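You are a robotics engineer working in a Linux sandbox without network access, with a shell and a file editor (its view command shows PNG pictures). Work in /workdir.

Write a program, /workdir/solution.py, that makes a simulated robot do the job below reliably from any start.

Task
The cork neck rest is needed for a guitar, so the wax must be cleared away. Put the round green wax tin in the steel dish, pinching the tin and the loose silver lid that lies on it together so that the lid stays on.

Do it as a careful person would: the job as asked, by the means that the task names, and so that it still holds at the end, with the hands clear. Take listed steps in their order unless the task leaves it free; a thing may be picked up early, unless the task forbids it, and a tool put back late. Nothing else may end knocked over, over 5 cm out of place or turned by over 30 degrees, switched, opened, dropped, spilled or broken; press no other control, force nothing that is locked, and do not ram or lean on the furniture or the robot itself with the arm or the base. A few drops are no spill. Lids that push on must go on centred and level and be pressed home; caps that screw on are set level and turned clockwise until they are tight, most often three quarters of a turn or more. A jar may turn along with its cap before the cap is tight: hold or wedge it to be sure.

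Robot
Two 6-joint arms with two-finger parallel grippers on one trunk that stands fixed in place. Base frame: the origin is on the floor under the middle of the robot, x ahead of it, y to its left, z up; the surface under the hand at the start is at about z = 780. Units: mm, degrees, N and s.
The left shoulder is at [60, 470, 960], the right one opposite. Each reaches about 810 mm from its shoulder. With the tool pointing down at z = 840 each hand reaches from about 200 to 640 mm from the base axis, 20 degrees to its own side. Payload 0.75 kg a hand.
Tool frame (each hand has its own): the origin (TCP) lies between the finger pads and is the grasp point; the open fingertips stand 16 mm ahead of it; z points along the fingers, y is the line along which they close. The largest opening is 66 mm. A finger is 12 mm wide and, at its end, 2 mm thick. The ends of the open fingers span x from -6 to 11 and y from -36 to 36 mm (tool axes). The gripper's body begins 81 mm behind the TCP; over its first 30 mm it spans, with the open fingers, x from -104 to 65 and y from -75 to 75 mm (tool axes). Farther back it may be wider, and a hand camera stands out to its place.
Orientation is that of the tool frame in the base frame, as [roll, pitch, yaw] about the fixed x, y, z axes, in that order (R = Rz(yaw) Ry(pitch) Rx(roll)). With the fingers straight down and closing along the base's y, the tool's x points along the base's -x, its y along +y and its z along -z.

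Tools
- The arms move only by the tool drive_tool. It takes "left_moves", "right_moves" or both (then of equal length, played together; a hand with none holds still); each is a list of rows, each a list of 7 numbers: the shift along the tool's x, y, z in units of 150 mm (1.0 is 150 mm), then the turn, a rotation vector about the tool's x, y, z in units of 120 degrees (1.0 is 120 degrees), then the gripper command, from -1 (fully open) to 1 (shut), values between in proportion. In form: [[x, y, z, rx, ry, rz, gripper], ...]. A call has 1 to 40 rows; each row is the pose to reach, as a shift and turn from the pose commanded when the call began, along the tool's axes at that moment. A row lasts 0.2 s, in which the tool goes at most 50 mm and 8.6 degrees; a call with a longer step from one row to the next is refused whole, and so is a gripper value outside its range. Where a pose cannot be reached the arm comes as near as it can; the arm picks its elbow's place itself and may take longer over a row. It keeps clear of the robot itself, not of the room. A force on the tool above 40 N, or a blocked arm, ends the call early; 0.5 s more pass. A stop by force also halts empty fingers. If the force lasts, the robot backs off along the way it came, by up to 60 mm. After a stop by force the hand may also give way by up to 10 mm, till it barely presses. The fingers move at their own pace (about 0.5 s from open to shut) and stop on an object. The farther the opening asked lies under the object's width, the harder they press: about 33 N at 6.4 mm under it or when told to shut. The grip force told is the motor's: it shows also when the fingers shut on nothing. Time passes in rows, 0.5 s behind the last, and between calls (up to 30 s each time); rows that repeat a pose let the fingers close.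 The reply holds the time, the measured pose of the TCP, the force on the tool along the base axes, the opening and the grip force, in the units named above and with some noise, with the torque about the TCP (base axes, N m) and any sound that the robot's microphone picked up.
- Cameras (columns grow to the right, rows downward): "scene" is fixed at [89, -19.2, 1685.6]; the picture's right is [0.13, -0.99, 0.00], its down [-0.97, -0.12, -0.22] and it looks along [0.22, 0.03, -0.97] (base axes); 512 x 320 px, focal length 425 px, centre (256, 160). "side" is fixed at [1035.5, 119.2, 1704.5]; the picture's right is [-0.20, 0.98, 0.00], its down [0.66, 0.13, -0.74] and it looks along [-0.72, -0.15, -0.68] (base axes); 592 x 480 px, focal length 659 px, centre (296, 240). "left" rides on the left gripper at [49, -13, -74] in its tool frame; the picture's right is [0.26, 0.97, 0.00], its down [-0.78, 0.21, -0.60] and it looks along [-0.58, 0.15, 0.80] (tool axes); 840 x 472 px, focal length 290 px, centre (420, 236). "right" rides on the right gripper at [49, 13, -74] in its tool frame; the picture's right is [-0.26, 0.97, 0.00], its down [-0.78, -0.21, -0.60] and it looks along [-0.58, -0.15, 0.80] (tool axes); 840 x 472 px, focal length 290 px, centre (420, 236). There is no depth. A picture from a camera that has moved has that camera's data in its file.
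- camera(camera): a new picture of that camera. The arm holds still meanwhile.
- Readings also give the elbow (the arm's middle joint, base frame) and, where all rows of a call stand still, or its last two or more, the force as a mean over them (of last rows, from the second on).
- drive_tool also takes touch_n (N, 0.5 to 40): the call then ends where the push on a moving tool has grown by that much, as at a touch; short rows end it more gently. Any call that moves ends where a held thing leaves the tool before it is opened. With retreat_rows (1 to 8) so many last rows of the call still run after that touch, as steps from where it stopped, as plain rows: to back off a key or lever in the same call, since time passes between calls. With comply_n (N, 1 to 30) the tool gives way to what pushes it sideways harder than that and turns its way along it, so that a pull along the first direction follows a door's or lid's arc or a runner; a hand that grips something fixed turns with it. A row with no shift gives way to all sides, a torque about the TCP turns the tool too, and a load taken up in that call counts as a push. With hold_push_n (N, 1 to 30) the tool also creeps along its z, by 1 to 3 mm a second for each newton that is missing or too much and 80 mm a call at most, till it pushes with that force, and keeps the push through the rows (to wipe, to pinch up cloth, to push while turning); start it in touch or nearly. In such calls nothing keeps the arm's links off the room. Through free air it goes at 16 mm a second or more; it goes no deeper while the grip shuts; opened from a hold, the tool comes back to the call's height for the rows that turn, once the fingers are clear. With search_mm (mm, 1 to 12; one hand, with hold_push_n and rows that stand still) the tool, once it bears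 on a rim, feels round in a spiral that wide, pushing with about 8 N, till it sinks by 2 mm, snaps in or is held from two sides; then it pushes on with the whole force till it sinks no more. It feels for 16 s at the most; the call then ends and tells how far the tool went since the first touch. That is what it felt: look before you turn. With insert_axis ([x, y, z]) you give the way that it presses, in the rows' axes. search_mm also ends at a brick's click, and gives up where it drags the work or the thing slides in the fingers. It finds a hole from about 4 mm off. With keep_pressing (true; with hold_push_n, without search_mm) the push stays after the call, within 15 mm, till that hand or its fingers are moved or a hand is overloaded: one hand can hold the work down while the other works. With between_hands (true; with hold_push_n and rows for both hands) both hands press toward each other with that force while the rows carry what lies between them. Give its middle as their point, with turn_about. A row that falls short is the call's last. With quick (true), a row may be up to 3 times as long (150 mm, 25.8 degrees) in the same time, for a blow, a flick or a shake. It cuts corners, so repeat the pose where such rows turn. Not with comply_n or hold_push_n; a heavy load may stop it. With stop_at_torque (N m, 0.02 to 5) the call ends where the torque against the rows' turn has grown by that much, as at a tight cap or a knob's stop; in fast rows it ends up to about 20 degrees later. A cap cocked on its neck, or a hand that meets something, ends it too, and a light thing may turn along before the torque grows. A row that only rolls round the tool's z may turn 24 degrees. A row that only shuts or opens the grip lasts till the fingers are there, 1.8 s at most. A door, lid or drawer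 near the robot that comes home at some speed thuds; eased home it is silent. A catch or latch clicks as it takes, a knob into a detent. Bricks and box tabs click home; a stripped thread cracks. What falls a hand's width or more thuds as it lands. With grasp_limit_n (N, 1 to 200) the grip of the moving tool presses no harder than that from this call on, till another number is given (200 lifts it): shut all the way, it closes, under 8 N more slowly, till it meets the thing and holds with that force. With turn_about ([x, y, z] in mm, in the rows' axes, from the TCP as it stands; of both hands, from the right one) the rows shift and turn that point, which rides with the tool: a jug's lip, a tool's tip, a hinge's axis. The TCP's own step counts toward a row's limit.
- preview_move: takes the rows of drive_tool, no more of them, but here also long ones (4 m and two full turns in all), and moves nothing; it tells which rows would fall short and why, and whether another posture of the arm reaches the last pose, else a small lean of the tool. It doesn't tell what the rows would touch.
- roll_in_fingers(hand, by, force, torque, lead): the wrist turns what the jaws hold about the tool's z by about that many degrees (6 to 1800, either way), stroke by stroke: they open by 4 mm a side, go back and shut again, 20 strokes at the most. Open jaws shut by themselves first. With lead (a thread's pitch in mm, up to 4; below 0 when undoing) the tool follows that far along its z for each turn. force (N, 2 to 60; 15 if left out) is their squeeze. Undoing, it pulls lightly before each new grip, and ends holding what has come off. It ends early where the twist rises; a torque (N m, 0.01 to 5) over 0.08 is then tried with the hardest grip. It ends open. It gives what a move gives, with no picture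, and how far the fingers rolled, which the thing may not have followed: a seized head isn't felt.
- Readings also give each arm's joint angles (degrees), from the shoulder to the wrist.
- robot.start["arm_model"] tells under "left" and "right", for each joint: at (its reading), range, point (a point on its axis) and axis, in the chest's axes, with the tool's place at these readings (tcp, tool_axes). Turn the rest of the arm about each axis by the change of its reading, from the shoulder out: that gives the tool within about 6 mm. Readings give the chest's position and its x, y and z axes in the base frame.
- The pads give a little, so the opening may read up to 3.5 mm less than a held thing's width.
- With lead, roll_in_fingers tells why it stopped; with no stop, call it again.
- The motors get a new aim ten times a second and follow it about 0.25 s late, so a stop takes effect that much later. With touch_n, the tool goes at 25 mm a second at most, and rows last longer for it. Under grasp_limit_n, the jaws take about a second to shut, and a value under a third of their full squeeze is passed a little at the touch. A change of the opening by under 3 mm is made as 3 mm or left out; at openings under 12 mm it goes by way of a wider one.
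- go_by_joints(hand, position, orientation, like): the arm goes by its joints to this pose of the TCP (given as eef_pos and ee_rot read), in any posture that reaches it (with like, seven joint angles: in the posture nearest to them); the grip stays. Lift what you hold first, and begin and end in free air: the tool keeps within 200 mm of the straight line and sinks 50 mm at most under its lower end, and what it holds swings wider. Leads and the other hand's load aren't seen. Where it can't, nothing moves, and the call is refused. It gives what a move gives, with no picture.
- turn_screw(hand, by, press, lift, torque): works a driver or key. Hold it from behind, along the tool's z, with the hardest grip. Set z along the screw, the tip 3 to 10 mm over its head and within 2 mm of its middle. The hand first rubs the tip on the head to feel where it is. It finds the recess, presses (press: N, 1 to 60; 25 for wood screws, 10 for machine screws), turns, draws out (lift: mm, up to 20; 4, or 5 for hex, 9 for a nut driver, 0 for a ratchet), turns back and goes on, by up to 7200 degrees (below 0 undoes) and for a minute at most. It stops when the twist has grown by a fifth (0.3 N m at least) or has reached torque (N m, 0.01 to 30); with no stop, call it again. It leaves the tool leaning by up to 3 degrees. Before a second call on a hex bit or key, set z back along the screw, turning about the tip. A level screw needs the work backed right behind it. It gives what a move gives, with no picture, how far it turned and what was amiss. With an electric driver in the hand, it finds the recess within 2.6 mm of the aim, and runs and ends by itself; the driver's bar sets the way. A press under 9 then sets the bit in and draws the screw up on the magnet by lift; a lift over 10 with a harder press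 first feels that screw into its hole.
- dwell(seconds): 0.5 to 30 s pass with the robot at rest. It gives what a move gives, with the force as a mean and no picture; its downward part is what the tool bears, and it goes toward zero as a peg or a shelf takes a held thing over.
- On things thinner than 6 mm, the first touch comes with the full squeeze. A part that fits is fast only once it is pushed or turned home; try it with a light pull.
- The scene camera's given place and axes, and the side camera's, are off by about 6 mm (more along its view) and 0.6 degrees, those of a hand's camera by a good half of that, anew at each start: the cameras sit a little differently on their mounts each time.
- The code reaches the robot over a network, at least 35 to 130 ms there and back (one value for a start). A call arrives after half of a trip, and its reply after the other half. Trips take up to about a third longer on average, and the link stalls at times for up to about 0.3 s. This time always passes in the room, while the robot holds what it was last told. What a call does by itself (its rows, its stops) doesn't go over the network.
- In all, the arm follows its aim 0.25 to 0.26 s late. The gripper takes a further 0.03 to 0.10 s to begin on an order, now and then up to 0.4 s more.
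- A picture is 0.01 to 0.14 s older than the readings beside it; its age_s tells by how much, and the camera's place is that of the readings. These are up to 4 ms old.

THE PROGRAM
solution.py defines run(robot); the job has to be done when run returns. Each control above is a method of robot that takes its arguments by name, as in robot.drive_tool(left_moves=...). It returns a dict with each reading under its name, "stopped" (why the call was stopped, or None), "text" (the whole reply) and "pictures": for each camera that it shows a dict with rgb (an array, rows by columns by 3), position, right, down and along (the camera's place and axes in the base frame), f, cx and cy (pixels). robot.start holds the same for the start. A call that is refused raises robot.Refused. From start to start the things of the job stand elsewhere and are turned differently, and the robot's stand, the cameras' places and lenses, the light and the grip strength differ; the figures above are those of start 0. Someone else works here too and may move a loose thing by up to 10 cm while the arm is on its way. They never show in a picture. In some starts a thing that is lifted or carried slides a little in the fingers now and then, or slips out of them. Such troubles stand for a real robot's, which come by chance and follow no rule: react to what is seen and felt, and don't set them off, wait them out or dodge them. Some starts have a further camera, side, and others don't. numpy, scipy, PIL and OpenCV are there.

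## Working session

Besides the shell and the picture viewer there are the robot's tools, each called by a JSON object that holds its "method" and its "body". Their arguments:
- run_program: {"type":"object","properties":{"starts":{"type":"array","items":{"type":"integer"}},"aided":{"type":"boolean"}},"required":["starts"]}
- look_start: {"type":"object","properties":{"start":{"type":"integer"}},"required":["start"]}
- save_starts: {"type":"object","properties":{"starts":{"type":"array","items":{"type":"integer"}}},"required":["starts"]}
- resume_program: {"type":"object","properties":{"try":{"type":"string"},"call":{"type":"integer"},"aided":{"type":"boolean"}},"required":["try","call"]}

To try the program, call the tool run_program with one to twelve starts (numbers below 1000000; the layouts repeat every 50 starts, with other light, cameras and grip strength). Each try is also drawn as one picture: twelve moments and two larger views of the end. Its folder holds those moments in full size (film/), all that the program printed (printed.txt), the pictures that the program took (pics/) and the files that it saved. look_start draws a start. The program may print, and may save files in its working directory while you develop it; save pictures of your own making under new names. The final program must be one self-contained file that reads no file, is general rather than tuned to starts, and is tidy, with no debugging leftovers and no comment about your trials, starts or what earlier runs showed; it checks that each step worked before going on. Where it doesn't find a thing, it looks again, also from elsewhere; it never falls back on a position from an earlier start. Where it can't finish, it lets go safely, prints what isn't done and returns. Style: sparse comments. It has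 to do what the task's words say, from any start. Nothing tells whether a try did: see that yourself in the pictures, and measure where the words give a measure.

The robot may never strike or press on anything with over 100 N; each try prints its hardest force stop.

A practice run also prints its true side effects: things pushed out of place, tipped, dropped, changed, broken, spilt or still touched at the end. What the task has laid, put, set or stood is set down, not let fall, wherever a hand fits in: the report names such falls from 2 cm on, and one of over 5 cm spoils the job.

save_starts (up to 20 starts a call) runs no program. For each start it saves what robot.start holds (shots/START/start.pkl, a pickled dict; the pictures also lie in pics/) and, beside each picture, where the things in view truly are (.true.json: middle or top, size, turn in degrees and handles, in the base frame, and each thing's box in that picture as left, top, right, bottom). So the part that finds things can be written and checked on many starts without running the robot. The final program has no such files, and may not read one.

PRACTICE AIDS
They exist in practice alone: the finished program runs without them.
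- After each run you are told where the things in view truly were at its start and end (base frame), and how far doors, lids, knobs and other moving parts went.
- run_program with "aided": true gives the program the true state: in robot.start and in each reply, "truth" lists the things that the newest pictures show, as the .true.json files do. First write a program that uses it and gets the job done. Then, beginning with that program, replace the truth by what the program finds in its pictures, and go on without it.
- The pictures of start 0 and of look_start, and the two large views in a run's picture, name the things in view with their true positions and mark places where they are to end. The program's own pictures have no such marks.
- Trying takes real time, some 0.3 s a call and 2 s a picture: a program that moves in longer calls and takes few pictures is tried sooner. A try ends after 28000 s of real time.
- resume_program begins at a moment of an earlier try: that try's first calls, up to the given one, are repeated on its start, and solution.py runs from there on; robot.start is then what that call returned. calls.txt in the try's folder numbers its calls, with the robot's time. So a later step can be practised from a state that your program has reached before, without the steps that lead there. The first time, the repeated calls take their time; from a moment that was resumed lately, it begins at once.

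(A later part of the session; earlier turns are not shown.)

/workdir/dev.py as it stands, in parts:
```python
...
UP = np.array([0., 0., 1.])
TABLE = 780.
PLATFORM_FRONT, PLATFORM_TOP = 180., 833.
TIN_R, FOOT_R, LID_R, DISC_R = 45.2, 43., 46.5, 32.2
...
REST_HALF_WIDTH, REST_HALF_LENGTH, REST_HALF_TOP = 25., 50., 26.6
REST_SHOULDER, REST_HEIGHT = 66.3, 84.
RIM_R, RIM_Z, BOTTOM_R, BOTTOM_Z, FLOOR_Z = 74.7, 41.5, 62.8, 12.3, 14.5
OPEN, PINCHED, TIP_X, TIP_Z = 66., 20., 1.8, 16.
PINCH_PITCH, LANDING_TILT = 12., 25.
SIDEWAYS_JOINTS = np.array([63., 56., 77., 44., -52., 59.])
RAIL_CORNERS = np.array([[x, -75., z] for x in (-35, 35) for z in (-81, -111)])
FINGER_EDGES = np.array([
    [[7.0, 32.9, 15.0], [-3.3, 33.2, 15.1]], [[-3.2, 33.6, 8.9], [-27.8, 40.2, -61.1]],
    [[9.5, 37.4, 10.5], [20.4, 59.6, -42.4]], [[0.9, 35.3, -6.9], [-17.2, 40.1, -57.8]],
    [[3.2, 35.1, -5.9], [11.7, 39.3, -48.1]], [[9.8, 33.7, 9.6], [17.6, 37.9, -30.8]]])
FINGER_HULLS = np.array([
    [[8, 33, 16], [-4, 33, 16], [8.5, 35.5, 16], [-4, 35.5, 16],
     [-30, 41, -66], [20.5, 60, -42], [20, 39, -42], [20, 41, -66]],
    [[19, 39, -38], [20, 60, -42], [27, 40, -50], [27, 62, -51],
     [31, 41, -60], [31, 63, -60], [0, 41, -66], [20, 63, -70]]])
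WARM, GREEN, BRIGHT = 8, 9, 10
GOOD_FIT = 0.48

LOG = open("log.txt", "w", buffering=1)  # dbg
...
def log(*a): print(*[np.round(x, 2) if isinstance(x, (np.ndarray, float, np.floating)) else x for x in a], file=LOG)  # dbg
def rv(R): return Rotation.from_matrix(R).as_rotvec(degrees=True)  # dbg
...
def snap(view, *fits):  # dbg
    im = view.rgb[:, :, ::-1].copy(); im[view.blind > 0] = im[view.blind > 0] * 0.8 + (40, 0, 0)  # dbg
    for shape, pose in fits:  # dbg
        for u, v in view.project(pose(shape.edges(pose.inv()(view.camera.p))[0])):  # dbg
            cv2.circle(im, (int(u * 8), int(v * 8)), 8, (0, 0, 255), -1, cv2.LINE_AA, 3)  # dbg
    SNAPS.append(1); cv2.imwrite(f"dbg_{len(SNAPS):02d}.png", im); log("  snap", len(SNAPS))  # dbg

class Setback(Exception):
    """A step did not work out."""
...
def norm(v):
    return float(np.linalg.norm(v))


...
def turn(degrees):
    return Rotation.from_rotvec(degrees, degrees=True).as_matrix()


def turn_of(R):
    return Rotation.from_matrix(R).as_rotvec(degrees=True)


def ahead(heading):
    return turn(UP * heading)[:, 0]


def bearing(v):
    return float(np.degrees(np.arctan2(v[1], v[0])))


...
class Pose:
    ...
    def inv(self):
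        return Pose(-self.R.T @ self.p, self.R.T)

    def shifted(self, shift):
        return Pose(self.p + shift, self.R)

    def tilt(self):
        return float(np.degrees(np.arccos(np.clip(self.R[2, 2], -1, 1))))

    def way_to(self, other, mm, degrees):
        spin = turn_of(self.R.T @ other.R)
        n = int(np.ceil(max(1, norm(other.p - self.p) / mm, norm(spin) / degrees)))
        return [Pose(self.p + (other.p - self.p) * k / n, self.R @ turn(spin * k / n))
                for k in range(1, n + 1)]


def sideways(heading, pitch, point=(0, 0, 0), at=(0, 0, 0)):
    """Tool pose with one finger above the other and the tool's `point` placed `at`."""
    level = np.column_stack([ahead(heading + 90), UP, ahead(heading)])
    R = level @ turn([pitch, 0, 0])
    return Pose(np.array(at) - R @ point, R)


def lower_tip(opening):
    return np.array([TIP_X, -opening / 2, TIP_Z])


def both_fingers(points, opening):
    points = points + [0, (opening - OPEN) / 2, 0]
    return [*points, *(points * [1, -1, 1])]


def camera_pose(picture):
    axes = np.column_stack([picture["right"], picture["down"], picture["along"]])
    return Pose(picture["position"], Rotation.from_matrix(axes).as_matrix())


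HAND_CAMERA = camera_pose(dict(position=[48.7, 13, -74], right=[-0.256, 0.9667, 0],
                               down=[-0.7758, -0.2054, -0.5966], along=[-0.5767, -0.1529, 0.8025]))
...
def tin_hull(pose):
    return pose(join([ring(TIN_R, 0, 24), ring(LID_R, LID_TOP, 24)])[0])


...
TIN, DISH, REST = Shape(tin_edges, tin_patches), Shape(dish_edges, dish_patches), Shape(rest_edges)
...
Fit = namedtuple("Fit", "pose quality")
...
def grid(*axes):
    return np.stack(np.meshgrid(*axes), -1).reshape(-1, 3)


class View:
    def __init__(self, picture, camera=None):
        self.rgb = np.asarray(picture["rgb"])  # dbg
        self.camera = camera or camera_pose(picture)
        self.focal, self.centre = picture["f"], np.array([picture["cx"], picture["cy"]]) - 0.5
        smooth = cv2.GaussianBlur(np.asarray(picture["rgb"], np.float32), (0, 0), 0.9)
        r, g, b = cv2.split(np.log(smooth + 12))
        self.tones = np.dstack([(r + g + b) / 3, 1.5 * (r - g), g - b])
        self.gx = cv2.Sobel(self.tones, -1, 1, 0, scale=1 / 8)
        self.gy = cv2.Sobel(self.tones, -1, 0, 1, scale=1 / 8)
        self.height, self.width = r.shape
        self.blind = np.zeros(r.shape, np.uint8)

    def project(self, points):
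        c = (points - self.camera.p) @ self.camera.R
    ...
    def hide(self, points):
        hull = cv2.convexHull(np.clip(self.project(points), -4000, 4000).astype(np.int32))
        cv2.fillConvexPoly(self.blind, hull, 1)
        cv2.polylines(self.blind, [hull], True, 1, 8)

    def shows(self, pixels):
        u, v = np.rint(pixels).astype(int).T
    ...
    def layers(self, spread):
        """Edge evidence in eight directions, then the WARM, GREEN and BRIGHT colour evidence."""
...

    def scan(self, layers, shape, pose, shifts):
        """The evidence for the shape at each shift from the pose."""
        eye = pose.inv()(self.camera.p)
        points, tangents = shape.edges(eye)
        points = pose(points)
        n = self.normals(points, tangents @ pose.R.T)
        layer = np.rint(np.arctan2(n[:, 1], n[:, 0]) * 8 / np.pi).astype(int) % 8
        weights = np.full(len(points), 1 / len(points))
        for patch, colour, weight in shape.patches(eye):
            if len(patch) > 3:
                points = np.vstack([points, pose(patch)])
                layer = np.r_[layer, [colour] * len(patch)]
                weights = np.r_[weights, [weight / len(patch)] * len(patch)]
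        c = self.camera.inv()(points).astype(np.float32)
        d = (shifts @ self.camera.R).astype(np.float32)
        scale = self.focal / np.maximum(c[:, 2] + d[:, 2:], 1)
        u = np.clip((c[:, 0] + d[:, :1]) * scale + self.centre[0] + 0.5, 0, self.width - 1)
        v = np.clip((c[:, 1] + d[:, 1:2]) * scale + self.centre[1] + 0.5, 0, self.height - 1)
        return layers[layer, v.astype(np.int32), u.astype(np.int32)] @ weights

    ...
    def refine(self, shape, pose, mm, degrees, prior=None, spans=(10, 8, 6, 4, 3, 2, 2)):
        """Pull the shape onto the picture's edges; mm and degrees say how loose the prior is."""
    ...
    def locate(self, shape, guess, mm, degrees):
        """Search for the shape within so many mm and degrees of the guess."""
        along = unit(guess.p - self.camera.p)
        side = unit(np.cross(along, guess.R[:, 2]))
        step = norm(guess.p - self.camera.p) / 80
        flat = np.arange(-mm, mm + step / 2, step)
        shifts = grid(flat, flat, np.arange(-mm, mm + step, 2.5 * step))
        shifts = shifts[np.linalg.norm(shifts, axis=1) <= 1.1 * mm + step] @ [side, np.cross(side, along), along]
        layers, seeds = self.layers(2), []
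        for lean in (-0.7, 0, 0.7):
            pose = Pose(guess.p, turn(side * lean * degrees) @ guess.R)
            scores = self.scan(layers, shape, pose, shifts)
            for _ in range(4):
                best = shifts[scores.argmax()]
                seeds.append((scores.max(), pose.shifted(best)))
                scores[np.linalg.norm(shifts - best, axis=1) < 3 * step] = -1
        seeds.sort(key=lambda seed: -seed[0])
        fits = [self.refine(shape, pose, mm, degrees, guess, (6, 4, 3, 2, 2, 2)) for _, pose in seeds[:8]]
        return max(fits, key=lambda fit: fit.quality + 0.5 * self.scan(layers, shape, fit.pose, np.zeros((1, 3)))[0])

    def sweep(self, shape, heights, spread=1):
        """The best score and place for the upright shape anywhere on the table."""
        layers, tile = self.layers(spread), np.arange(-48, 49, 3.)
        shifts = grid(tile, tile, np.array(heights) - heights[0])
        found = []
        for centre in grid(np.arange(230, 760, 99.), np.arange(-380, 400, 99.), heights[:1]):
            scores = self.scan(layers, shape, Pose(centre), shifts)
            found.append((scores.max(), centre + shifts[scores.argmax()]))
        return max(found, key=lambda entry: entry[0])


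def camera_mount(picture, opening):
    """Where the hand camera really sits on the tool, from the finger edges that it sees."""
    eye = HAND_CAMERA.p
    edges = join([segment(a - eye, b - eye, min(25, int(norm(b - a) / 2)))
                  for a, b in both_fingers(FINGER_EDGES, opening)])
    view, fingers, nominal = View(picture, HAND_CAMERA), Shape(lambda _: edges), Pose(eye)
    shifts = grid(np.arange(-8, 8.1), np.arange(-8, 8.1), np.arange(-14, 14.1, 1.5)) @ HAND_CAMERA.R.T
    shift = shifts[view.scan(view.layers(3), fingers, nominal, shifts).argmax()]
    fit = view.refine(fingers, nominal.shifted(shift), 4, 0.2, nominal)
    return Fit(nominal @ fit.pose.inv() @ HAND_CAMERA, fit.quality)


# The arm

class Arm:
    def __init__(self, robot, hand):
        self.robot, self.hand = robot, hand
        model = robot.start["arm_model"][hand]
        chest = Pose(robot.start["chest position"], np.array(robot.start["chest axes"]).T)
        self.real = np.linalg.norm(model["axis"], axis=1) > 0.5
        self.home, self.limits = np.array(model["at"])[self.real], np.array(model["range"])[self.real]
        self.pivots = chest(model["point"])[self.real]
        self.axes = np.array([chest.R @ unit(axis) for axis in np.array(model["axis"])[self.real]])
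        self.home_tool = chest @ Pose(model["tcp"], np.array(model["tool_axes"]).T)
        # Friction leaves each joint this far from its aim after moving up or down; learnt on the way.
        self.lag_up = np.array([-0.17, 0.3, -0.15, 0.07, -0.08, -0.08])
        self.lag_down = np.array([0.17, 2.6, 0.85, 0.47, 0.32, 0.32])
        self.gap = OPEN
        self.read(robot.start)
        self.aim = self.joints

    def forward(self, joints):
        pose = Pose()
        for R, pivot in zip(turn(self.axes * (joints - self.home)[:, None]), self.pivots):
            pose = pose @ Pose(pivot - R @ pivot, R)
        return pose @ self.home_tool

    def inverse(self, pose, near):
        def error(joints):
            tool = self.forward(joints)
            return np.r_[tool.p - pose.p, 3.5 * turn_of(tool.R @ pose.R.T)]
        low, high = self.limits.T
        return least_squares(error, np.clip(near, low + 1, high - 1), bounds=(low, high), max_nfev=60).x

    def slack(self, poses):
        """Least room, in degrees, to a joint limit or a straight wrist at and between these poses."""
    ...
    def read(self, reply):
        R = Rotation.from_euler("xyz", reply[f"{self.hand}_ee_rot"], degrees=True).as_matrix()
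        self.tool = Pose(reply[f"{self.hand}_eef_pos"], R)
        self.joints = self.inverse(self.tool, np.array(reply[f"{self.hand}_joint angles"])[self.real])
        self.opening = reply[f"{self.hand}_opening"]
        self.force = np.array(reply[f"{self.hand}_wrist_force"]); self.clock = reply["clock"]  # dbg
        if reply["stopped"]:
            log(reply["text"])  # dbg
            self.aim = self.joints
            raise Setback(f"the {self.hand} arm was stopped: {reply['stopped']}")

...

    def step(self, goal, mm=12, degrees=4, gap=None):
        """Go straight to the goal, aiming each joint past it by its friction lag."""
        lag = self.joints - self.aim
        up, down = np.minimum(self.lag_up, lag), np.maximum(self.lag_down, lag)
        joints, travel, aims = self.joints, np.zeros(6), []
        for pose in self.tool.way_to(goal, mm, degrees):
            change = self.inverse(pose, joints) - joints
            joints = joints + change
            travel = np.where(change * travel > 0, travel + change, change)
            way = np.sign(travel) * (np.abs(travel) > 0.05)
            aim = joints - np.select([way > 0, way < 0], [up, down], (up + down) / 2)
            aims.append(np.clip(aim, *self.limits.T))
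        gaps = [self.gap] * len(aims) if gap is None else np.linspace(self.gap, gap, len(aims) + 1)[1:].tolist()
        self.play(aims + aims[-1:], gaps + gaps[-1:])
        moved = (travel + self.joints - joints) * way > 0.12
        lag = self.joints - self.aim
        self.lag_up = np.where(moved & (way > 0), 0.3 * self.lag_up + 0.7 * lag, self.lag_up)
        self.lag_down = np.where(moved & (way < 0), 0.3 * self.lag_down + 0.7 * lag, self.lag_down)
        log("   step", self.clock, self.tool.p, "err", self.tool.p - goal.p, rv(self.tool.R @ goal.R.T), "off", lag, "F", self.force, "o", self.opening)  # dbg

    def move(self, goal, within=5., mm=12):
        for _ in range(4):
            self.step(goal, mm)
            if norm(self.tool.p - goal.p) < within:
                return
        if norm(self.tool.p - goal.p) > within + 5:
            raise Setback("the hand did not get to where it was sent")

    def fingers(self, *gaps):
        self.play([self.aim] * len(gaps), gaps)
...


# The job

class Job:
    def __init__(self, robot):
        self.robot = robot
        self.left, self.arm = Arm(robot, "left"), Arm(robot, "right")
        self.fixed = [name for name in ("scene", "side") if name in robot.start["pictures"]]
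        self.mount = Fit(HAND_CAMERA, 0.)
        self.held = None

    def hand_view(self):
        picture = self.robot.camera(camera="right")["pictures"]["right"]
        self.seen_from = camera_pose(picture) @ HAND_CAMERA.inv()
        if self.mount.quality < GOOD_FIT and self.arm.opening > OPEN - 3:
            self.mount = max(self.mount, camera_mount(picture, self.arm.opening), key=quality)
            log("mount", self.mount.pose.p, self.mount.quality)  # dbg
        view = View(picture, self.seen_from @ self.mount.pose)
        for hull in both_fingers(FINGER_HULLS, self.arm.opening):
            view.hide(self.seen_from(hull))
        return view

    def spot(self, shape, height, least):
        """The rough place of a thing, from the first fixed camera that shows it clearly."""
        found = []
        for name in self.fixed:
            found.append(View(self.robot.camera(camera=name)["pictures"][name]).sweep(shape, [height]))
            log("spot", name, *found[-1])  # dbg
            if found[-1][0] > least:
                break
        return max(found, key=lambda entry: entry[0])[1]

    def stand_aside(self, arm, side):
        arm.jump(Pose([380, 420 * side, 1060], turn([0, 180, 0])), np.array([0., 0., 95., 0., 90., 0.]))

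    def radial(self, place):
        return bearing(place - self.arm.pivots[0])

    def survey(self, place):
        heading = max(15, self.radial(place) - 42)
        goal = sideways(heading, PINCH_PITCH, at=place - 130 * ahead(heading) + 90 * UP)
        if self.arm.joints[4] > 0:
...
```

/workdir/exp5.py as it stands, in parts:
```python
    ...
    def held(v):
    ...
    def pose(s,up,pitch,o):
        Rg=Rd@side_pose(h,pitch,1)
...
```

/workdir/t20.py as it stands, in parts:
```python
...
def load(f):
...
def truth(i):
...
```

```bash
cd /workdir && python3 - <<'EOF'
s=open('dev.py').read()

# vision: polish, sweep, search
a=s.index("        seeds.sort(key=lambda seed: -seed[0])"); b=s.index("def camera_mount(")
s=s[:a]+'''        seeds.sort(key=lambda seed: -seed[0])
        fits = [self.refine(shape, pose, mm, degrees, guess, (6, 4, 3, 2, 2, 2)) for _, pose in seeds[:8]]
        fit = self.best(shape, fits)
        # Concentric edges leave near misses a little nearer and farther than the true fit.
        others = [fit.pose.shifted(share * (fit.pose.p - self.camera.p)) for share in (-0.04, -0.02, 0.02, 0.04)]
        return self.best(shape, [fit] + [self.refine(shape, pose, mm, degrees, guess, (3, 2, 2, 2)) for pose in others])

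    def best(self, shape, fits):
        return max(fits, key=lambda fit: fit.quality + 0.5 * self.scan(shape, fit.pose, np.zeros((1, 3)), 2)[0])

    def sweep(self, shape, middle, reach, tile, heights, spread):
        """(score, place) of the upright shape in each square tile around the middle, best first."""
        inner = np.arange(-tile / 2, tile / 2, 3)
        shifts, found = grid(inner, inner, heights), []
        for centre in middle + tile * grid(*(np.arange(-n, n + 1) for n in (*reach, 0))):
            scores = self.scan(shape, Pose(centre), shifts, spread)
            found.append((scores.max(), centre + shifts[scores.argmax()]))
        return sorted(found, key=lambda entry: -entry[0])

    def search(self, shape, place):
        """Find the upright shape near its place, or wherever it may have been pushed to."""
        fits = [self.locate(shape, Pose(place), 40, 6)]
        for _, seed in self.sweep(shape, place, (3, 3), 42, np.arange(-24, 25, 8), 2)[:2]:
            if all(norm(seed - fit.pose.p) > 8 for fit in fits):
                fits.append(self.locate(shape, Pose(seed), 20, 6))
        fits = [fit for fit in fits if fit.pose.tilt() < 10 and abs(fit.pose.p[2] - place[2]) < 40]
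        return self.best(shape, fits) if fits else Fit(Pose(place), 0.)


'''+s[b:]
s=s.replace('''        self.blind = np.zeros(r.shape, np.uint8)
''','''        self.blind = np.zeros(r.shape, np.uint8)
        self.cache = {}
''')
s=s.replace('''        cv2.polylines(self.blind, [hull], True, 1, 8)
''','''        cv2.polylines(self.blind, [hull], True, 1, 8)
        self.cache = {}
''')
s=s.replace('''    def scan(self, layers, shape, pose, shifts):
        """The evidence for the shape at each shift from the pose."""
''','''    def scan(self, shape, pose, shifts, spread):
        """The evidence for the shape at each shift from the pose, with `spread` pixels of leeway."""
        if spread not in self.cache:
            self.cache[spread] = self.layers(spread)
''')
s=s.replace("return layers[layer, v.astype","return self.cache[spread][layer, v.astype")
s=s.replace("        layers, seeds = self.layers(2), []\n","        seeds = []\n").replace("scores = self.scan(layers, shape, pose, shifts)","scores = self.scan(shape, pose, shifts, 2)")
s=s.replace("view.scan(view.layers(3), fingers, nominal, shifts)","view.scan(fingers, nominal, shifts, 3)")
s=s.replace("GOOD_FIT = 0.48","GOOD_FIT = 0.48\nATTEMPTS = 5")

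# arm: calls
a=s.index("        if reply[\"stopped\"]:"); b=s.index("    def step(self, goal")
s=s[:a]+'''
    def call(self, control, aim, **arguments):
        try:
            reply = control(**arguments)
        except self.robot.Refused as refusal:
            raise Setback(f"the {self.hand} arm refused a move: {refusal}")
        self.read(reply)
        self.aim = self.joints if reply["stopped"] else aim
        if reply["stopped"]:
            log(reply["text"])  # dbg
            self.aim_known = False
            raise Setback(f"the {self.hand} arm was stopped: {reply['stopped']}")

    def jump(self, pose, near):
        aim, like = self.inverse(pose, near), np.zeros(len(self.real))
        like[self.real] = aim
        self.call(self.robot.go_by_joints, aim, hand=self.hand, position=pose.p.tolist(), like=like.tolist(),
                  orientation=Rotation.from_matrix(pose.R).as_euler("xyz", degrees=True).tolist())
        self.aim_known = True

    def play(self, aims, gaps):
        for first in range(0, len(aims), 30):
            origin = last = self.forward(self.aim)
            moves = []
            for aim, gap in zip(aims[first:first + 30], gaps[first:]):
                for last in last.way_to(self.forward(aim), 45, 8):
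                    row = origin.inv() @ last
                    moves.append([*(row.p / 150).tolist(), *(turn_of(row.R) / 120).tolist(), 1 - 2 * gap / OPEN])
            self.gap = gap
            self.call(self.robot.drive_tool, aim, **{f"{self.hand}_moves": moves})

'''+s[b:]
s=s.replace("        self.aim = self.joints\n\n    def forward","        self.aim, self.aim_known = self.joints, True\n\n    def forward")

a=s.index("# The job")
s=s[:a]+'''# The job

def platform_clearance(tool):
    rail = tool(RAIL_CORNERS)
    return np.maximum(rail[:, 0] - PLATFORM_FRONT, rail[:, 2] - PLATFORM_TOP).min()


def pinch_pose(tin, rest, heading, back=0.):
    """The lower finger goes under the overhanging tin, to just short of the neck rest."""
    centre, way = rest.inv()(tin.p), ahead(heading)
    short = (REST_HALF_WIDTH + 2 + 6 * abs(way[1]) + centre[0]) / way[0]
    tip = centre - (max(short, 24) + back) * way - 1.7 * UP
    return rest @ sideways(heading, PINCH_PITCH, lower_tip(PINCHED), tip)


def hover_pose(dish, heading):
    return sideways(heading, 20, at=dish.p - 60 * ahead(heading) + 175 * UP)


def landing_pose(dish, heading, held, above=0.):
    """The tin's far edge meets the floor while the lower finger is still clear of the near rim."""
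    raised = max(PINCH_PITCH, np.degrees(-np.arcsin(held.R[2, 2])))
    near_edge = np.array([held.p[0], -FOOT_DEPTH, held.p[2] - FOOT_R * np.cos(np.radians(raised))])
    far_edge = near_edge + 2 * FOOT_R * turn([-raised, 0, 0])[:, 2]
    at = (50 - 0.1 * above) * ahead(heading) + (FLOOR_Z + above) * UP
    return dish @ sideways(heading, LANDING_TILT + raised, far_edge, at)


def release_pose(dish, heading, held, along, above, pitch, gap):
    along -= 0.7 * (held.p[2] - HELD_DISTANCE)
    at = along * ahead(heading) + (TIP_X - held.p[0]) * ahead(heading + 90) + (FLOOR_Z + above) * UP
    return dish @ sideways(heading, pitch, lower_tip(gap), at)


class Job:
    def __init__(self, robot):
        self.robot = robot
        self.left, self.arm = Arm(robot, "left"), Arm(robot, "right")
        self.fixed = [name for name in ("scene", "side") if name in robot.start["pictures"]]
        self.mount = Fit(HAND_CAMERA, 0.)
        self.seen_from = self.taken_at = self.dish = self.held = None

    # Looking

    def hand_view(self):
        picture = self.robot.camera(camera="right")["pictures"]["right"]
        self.seen_from = camera_pose(picture) @ HAND_CAMERA.inv()
        if self.mount.quality < GOOD_FIT and self.arm.opening > OPEN - 3:
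            self.mount = max(self.mount, camera_mount(picture, self.arm.opening), key=quality)
            log("mount", self.mount.pose.p, self.mount.quality)  # dbg
        view = View(picture, self.seen_from @ self.mount.pose)
        for hull in both_fingers(FINGER_HULLS, self.arm.opening):
            view.hide(self.seen_from(hull))
        return view

    def spot(self, shape, height, least):
        """The rough place of a thing from the fixed cameras, with the arm moved away if need be."""
        found = []
        for name in self.fixed + [None] + self.fixed:
            if name is None:
                self.clear_view()
                continue
            view = View(self.robot.camera(camera=name)["pictures"][name])
            found.append(view.sweep(shape, np.array([480, 0, height]), (3, 4), 84, [0], 1)[0])
            log("spot", name, *found[-1])  # dbg
            if FAKE.get(shape): return found[-1][1] + FAKE[shape].pop(0)  # dbg
            if found[-1][0] > least:
                break
        return max(found, key=lambda entry: entry[0])[1]

    def clear_view(self):
        if self.held:
            self.arm.move(self.taken_at.shifted(110 * UP), 15, mm=15)
        else:
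            self.stand_aside(self.arm, -1)

    @staticmethod
    def stand_aside(arm, side):
        arm.jump(Pose([380, 420 * side, 1060], turn([0, 180, 0])), DOWNWARD_JOINTS)

    def radial(self, place):
        return bearing(place - self.arm.pivots[0])

    # Taking the tin

    def survey(self, place):
        """The poses of the tin and of the neck rest, seen from above and in front of them."""
        for _ in range(4):
            heading = max(15, self.radial(place) - 42)
            goal = sideways(heading, PINCH_PITCH, at=place - 130 * ahead(heading) + 90 * UP)
            if self.arm.joints[4] > 0:
                self.arm.jump(goal.shifted(70 * UP), SIDEWAYS_JOINTS)
            self.arm.move(goal, 10, mm=15)
            view = self.hand_view()
            tin = view.search(TIN, place)
            log("survey", tin.pose.p - place, rv(tin.pose.R), tin.quality); snap(view, (TIN, tin.pose))  # dbg
            if tin.quality < GOOD_FIT:
                raise Setback("the tin was not found")
            shift, place = norm(tin.pose.p - place), tin.pose.p
            if shift < 15:
                break
        view.hide(tin_hull(tin.pose))
        yaw = bearing(tin.pose.R[:, 0])
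        under = [tin.pose @ Pose(-REST_HEIGHT * UP, turn(UP * (a - yaw))) for a in range(-60, 61, 5)]
        shifts = grid(np.arange(-12, 13, 2.), np.arange(-12, 13, 2.), [0.])
        scores = np.array([view.scan(REST, pose, shifts, 2) for pose in under])
        seeds = [under[k].shifted(shifts[scores[k].argmax()]) for k in np.argsort(-scores.max(1))[:4]]
        rest = max((view.refine(REST, pose, 4, 3) for pose in seeds), key=quality)
        log("rest", tin.pose.inv()(rest.pose.p), rv(rest.pose.R), rest.quality); snap(view, (TIN, tin.pose), (REST, rest.pose))  # dbg
        if rest.quality < 0.8 * GOOD_FIT:
            raise Setback("the tin was not found on the neck rest")
        return tin, rest

    def approach(self, tin, rest):
        """Slide the open fingers over and under the tin's edge, looking again after each step."""
        def room(heading):
            poses = [pinch_pose(tin.pose, rest.pose, heading, back) for back in (35, 0)]
            return min(8, self.arm.slack(poses), platform_clearance(poses[0]) + 5)

        heading = max((15, 20, 10, 25, 5, 30, 0, -10, -20), key=room)
        log("heading", heading, room(heading))  # dbg
        if room(heading) < 0.5:
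            raise Setback("the tin is out of reach")
        least = 0.72 * (tin.quality + rest.quality)
        for back in (35, 8, 0, 0, 0):
            self.arm.move(pinch_pose(tin.pose, rest.pose, heading, back), 2 if back else 1.2, mm=8)
            view, before = self.hand_view(), tin.pose.p
            tin = view.locate(TIN, tin.pose, 14, 3)
            view.hide(tin_hull(tin.pose))
            rest = view.refine(REST, rest.pose.shifted(tin.pose.p - before), 4, 2)
            log("track", tin.pose.p - before, tin.quality, rest.quality, rest.pose.inv()(tin.pose.p), "tip", rest.pose.inv()(self.seen_from(lower_tip(PINCHED)))); snap(view, (TIN, tin.pose), (REST, rest.pose))  # dbg
            if tin.quality + rest.quality < least:
                raise Setback("the tin was lost from sight")
            miss = norm(pinch_pose(tin.pose, rest.pose, heading).p - self.seen_from.p)
            if miss < 2:
                break
        if miss > 5:
            raise Setback("the fingers did not get to the tin")
        return tin.pose

    def pick(self):
        if self.left.tool.p[1] < 400:
            self.stand_aside(self.left, 1)
        self.dish = Pose(self.spot(DISH, TABLE, 0.72))
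        tin = self.approach(*self.survey(self.spot(TIN, TABLE + REST_HEIGHT, 0.65)))
        self.taken_at = self.arm.tool
        self.arm.fingers(55, 45, 38, 32, 28, 24, 20, 0, 0)
        self.held = self.taken_at.inv() @ tin
        self.check_hold()
        if self.held.p[2] > HELD_DISTANCE + 7:
            self.held = None
            raise Setback("the pinch is too near the tin's edge")
        self.arm.move(self.taken_at.shifted(30 * UP), 15, mm=5)
        self.arm.move(self.taken_at.shifted(85 * UP), 15)

    def pinching(self):
        return self.arm.gap == 0 and PINCHED - 5 < self.arm.opening < PINCHED + 7

    def check_hold(self):
        """See how the tin now lies in the fingers; gives the view with the tin masked."""
        if not self.pinching():
            raise Setback("the tin and its lid are not between the fingers")
        view = self.hand_view()
        fit = view.locate(TIN, self.seen_from @ self.held, 12, 8)
        if fit.quality > GOOD_FIT:
            self.held = self.seen_from.inv() @ fit.pose
        log("held", self.held.p, self.held.R[:, 2], fit.quality); snap(view, (TIN, fit.pose))  # dbg
        view.hide(tin_hull(self.seen_from @ self.held))
        return view

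    # Setting it down

    def choose_heading(self):
        tried = {}
        for offset in (-30, -22, -40, 60, 70, 50, -12):
            heading = self.radial(self.dish.p) + offset
            landing = landing_pose(self.dish, heading, self.held)
            poses = [hover_pose(self.dish, heading), landing,
                     release_pose(self.dish, heading, self.held, *LEVELLING[-1])]
            tried[heading] = min(self.arm.slack(poses), (platform_clearance(landing) - 15) / 2)
            log("  room", heading, tried[heading])  # dbg
            if tried[heading] > 6:
                break
        return max(tried, key=tried.get)

    def hover(self):
        """Carry the tin to above the dish, following the dish if it is seen elsewhere."""
        shift = np.inf
        for _ in range(6):
            if shift > 45:
                heading = self.choose_heading()
            self.arm.move(hover_pose(self.dish, heading), 10, mm=15)
            view = self.check_hold()
            fit = view.search(DISH, self.dish.p)
            log("hover", heading, fit.pose.p - self.dish.p, rv(fit.pose.R), fit.quality); snap(view, (DISH, fit.pose))  # dbg
            if fit.quality < GOOD_FIT:
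                self.clear_view()
                shift, self.dish = np.inf, Pose(self.spot(DISH, TABLE, 0.72))
                continue
            shift, self.dish = norm(fit.pose.p - self.dish.p), fit.pose
            if shift < 20:
                return heading
        raise Setback("the dish was not found")

    def track_dish(self, view):
        fit = max(view.refine(DISH, self.dish, 5, 1.5), view.locate(DISH, self.dish, 14, 2), key=quality)
        log("dish", fit.pose.p - self.dish.p, rv(fit.pose.R), fit.quality, "tip", turn(-UP * bearing(self.seen_from.R[:, 2])) @ fit.pose.inv()(self.seen_from(lower_tip(self.arm.opening)))); snap(view, (DISH, fit.pose))  # dbg
        change = self.dish.inv() @ fit.pose
        found = fit.quality > GOOD_FIT and norm(change.p) < 20 and change.tilt() < 5
        if found:
            self.dish = fit.pose
        return found

    def lower(self, heading):
        for above, within, mm in ((60, 8, 8), (20, 4, 8), (0, 2, 4), (0, 2, 4)):
            self.arm.move(landing_pose(self.dish, heading, self.held, above), within, mm)
            view = self.check_hold()
            moved = above == 60 and norm(view.search(DISH, self.dish.p).pose.p - self.dish.p) > 30
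            if moved or not self.track_dish(view):
                raise Setback("the dish was lost from sight")
            if norm(landing_pose(self.dish, heading, self.held).p - self.seen_from.p) < 3.5:
                return

    def release(self, heading):
        """Open and steepen the hand, so that the tin slides down the lower finger onto the floor."""
        held, self.held = self.held, None
        self.arm.fingers(16, 20, 24, 28, 28)
        for along, above, pitch, gap in LEVELLING:
            self.arm.step(release_pose(self.dish, heading, held, along, above, pitch, gap), 3, 1.5, gap)
            view = self.hand_view()
            view.hide(tin_hull(self.dish @ Pose(10 * ahead(heading) + (FLOOR_Z + above / 2) * UP)))
            self.track_dish(view)
        for along, above, mm in WITHDRAWAL:
            self.arm.step(release_pose(self.dish, heading, held, along, above, pitch, OPEN), mm)

    def tin_in_dish(self, heading):
        """Whether the tin, with the lid on it, is seen lying flat on the dish's floor."""
        view = self.hand_view()
        tin = view.locate(TIN, self.dish @ Pose(10 * ahead(heading) + FLOOR_Z * UP), 30, 8)
        view.hide(tin_hull(tin.pose))
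        self.track_dish(view)
        inside = self.dish.inv() @ tin.pose
        log("result", inside.p, inside.tilt(), tin.quality); snap(view, (TIN, tin.pose))  # dbg
        return tin.quality > GOOD_FIT and norm(inside.p[:2]) < 25 and inside.p[2] < FLOOR_Z + 8 and inside.tilt() < 8

    # The whole

    def get_clear(self):
        """Back out of whatever is in hand, keeping only a sound pinch, and rise into free air."""
        arm = self.arm
        if not (self.held and self.pinching()):
            self.held = None
            arm.fingers(*np.linspace(arm.opening, OPEN, 8).tolist(), OPEN)
            if arm.tool.p[2] < TABLE + 140:
                arm.step(arm.tool @ Pose([0, 0, -45]), 6)
        if arm.tool.p[2] < TABLE + 190:
            arm.step(Pose([*arm.tool.p[:2], TABLE + 200], arm.tool.R))
        if not arm.aim_known:
            arm.jump(arm.tool.shifted(10 * UP), arm.joints)

    def put_back(self):
        self.arm.move(self.taken_at.shifted(85 * UP), 15)
        self.arm.move(self.taken_at, 3, mm=5)
        self.held = None
        self.get_clear()

    def carry(self):
        """Bring the tin to where it touches the dish's floor; gives the hand's heading."""
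        for _ in range(ATTEMPTS):
            try:
                if not self.held:
                    self.pick()
                heading = self.hover()
                self.lower(heading)
                return heading
            except Setback as setback:
                log("SETBACK", setback)  # dbg
                trouble = setback
                attempt(self.get_clear)
        if self.held:
            attempt(self.put_back)
        raise trouble

    def run(self):
        heading = self.carry()
        if not attempt(self.release, heading):
            attempt(self.get_clear)
        done = self.tin_in_dish(heading)
        attempt(self.get_clear)
        if not (done or self.tin_in_dish(heading)):
            raise Setback("the tin was let go, but is not seen flat in the dish with its lid on")


def attempt(action, *arguments):
    try:
        action(*arguments)
    except Setback as setback:
        print(f"Trouble on the way: {setback}.")
        return False
    return True


FAKE = {}  # dbg
def run(robot):
    try:
        Job(robot).run()
    except Setback as setback:
        print(f"Not done: the tin is not known to be in the dish, as {setback}.")
    else:
        print("Done: the tin lies in the dish with its lid on.")
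'''
s=s.replace('''PINCH_PITCH, LANDING_TILT = 12., 25.
SIDEWAYS_JOINTS = np.array([63., 56., 77., 44., -52., 59.])
''','''PINCH_PITCH, LANDING_TILT = 12., 25.
HELD_DISTANCE, FOOT_DEPTH = 42.7, 11.4
# The lower fingertip's way, along the heading from the dish's middle and above its floor.
LEVELLING = ((-19, 21, 44, 40), (-22, 15, 50, 52), (-25, 9, 56, OPEN))  # ..., pitch, opening
WITHDRAWAL = ((-34, 13, 2), (-43, 23, 4), (-70, 100, 12))  # ..., mm a row
SIDEWAYS_JOINTS = np.array([63., 56., 77., 44., -52., 59.])
DOWNWARD_JOINTS = np.array([0., 0., 95., 0., 90., 0.])
''')
open('dev.py','w').write(s)
EOF
cat > t21.py <<'EOF'
exec(open('/workdir/t20.py').read().split('def one')[0])
import time
def one(d):
    i=int(d.split('start')[1]); tin,dish=truth(i); rng=np.random.default_rng(i)
    fs=[f for f in sorted(glob.glob(d+'/pics/*right.png')) if '000_' not in f]
    n=sum(l.startswith('track') for l in open(d+'/log.txt'))
    out=[]
    pic=load(fs[0]); m=camera_mount(pic,66)
    for f,shape,g,o in ((fs[0],TIN,tin,66),(fs[n+2],DISH,dish,19.6)):
        pic=load(f); v,s=view(pic,m.pose,o)
        if o<30: v.hide(tin_hull(s@Pose([1,-2.4,42.7],sideways(0,12).R.T)))
        t0=time.time(); t=v.search(shape,g); t0=time.time()-t0
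        e=[norm(v.search(shape,g+ahead(a+rng.uniform(0,120))*rng.uniform(60,100)).pose.p-t.pose.p) for a in (0,120,240)]
        out+=[t.quality,t.pose.p[2]-g[2],max(e),t0]
    return i,np.array(out)
def spots(i):
    tin,dish=truth(i); o=[]
    for c in ('scene','side'):
        v=View(load(glob.glob(f'/workdir/shots/{i}/pics/*{c}.png')[0]))
        for shape,g,h in ((TIN,tin,864),(DISH,dish,780)):
            f=v.sweep(shape,np.array([480,0,h]),(3,4),84,[0],1); r=max(a for a,b in f if norm(b-g)>40)
            o+=[f[0][0],r,norm(f[0][1]-g)]
    return o
if __name__=='__main__':
    ds=glob.glob('/workdir/runs/011_*')+glob.glob('/workdir/runs/012_*')
    with Pool(2) as p:
        o=np.array(p.map(spots,range(40))); print('spot min',o.min(0)); print('spot max',o.max(0))
        for i,o in sorted(p.map(one,ds),key=lambda a:a[0]): print(i,'tin',o[:4],'dish',o[4:])
EOF
time OMP_NUM_THREADS=1 python3 t21.py
```

```text
spot min [0.75 0.42 1.5  0.82 0.47 1.   1.   0.34 1.12 0.62 0.41 1.  ]
spot max [ 1.27  0.58 18.12  1.05  0.65 19.72  1.64  0.64 19.24  1.03  0.67 17.09]
1 tin [0.7  7.63 0.19 3.84] dish [0.7  6.73 0.25 2.24]
3 tin [ 0.76  3.7  12.17  2.33] dish [0.75 5.54 0.11 1.83]
4 tin [0.79 9.38 0.15 2.22] dish [0.74 5.17 0.02 2.29]
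5 tin [0.76 2.68 0.13 2.53] dish [0.83 3.78 0.08 2.04]
6 tin [  0.75 -14.58   0.1    2.45] dish [ 0.86 -7.87  0.11  3.93]
7 tin [ 0.77 -9.09  0.33  2.21] dish [ 0.78 -3.99  0.03  2.47]
8 tin [0.75 1.23 0.3  2.14] dish [0.81 7.1  0.1  2.24]
10 tin [0.78 1.18 0.01 2.24] dish [0.8  0.9  0.01 2.09]
11 tin [ 0.73 -0.16  0.46  1.99] dish [0.68 6.51 0.15 2.18]
12 tin [0.76 8.08 0.15 2.49] dish [0.73 4.08 0.01 1.79]
13 tin [  0.78 -15.31   0.16   2.7 ] dish [ 0.81 -8.5   0.03  2.38]
14 tin [0.76 9.74 0.24 2.09] dish [0.71 7.82 0.05 2.88]
15 tin [0.79 7.54 0.16 2.14] dish [0.81 5.47 0.02 2.93]
16 tin [ 0.77 10.14  0.32  4.85] dish [ 0.76 -6.21  0.    1.71]
17 tin [  0.78 -28.63   0.02   2.13] dish [  0.82 -14.47   0.1    1.89]
18 tin [ 0.77 -3.57  0.11  2.43] dish [ 0.81 -2.27  0.01  2.33]
19 tin [0.76 0.06 0.06 3.15] dish [0.79 0.53 0.04 2.26]
20 tin [ 0.76 -8.69  0.12  2.53] dish [ 0.8  -3.82  0.02  1.97]
21 tin [ 0.75 -0.88  0.12  2.84] dish [0.79 0.61 0.04 1.8 ]
22 tin [ 0.78 -9.59  0.22  2.53] dish [ 0.83 -3.25  0.62  1.87]
23 tin [  0.73 -17.24   0.28   2.64] dish [ 0.78 -5.68  0.68  2.16]
24 tin [ 0.78 -9.47  0.11  3.93] dish [0.77 1.53 0.41 2.76]
25 tin [  0.71 -20.68   0.21   2.16] dish [  0.78 -12.57   0.08   2.08]
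26 tin [ 0.78 -4.03  0.11  2.  ] dish [0.78 0.29 0.07 2.06]
real	4m39.766s
user	7m36.539s
sys	0m8.962s
```

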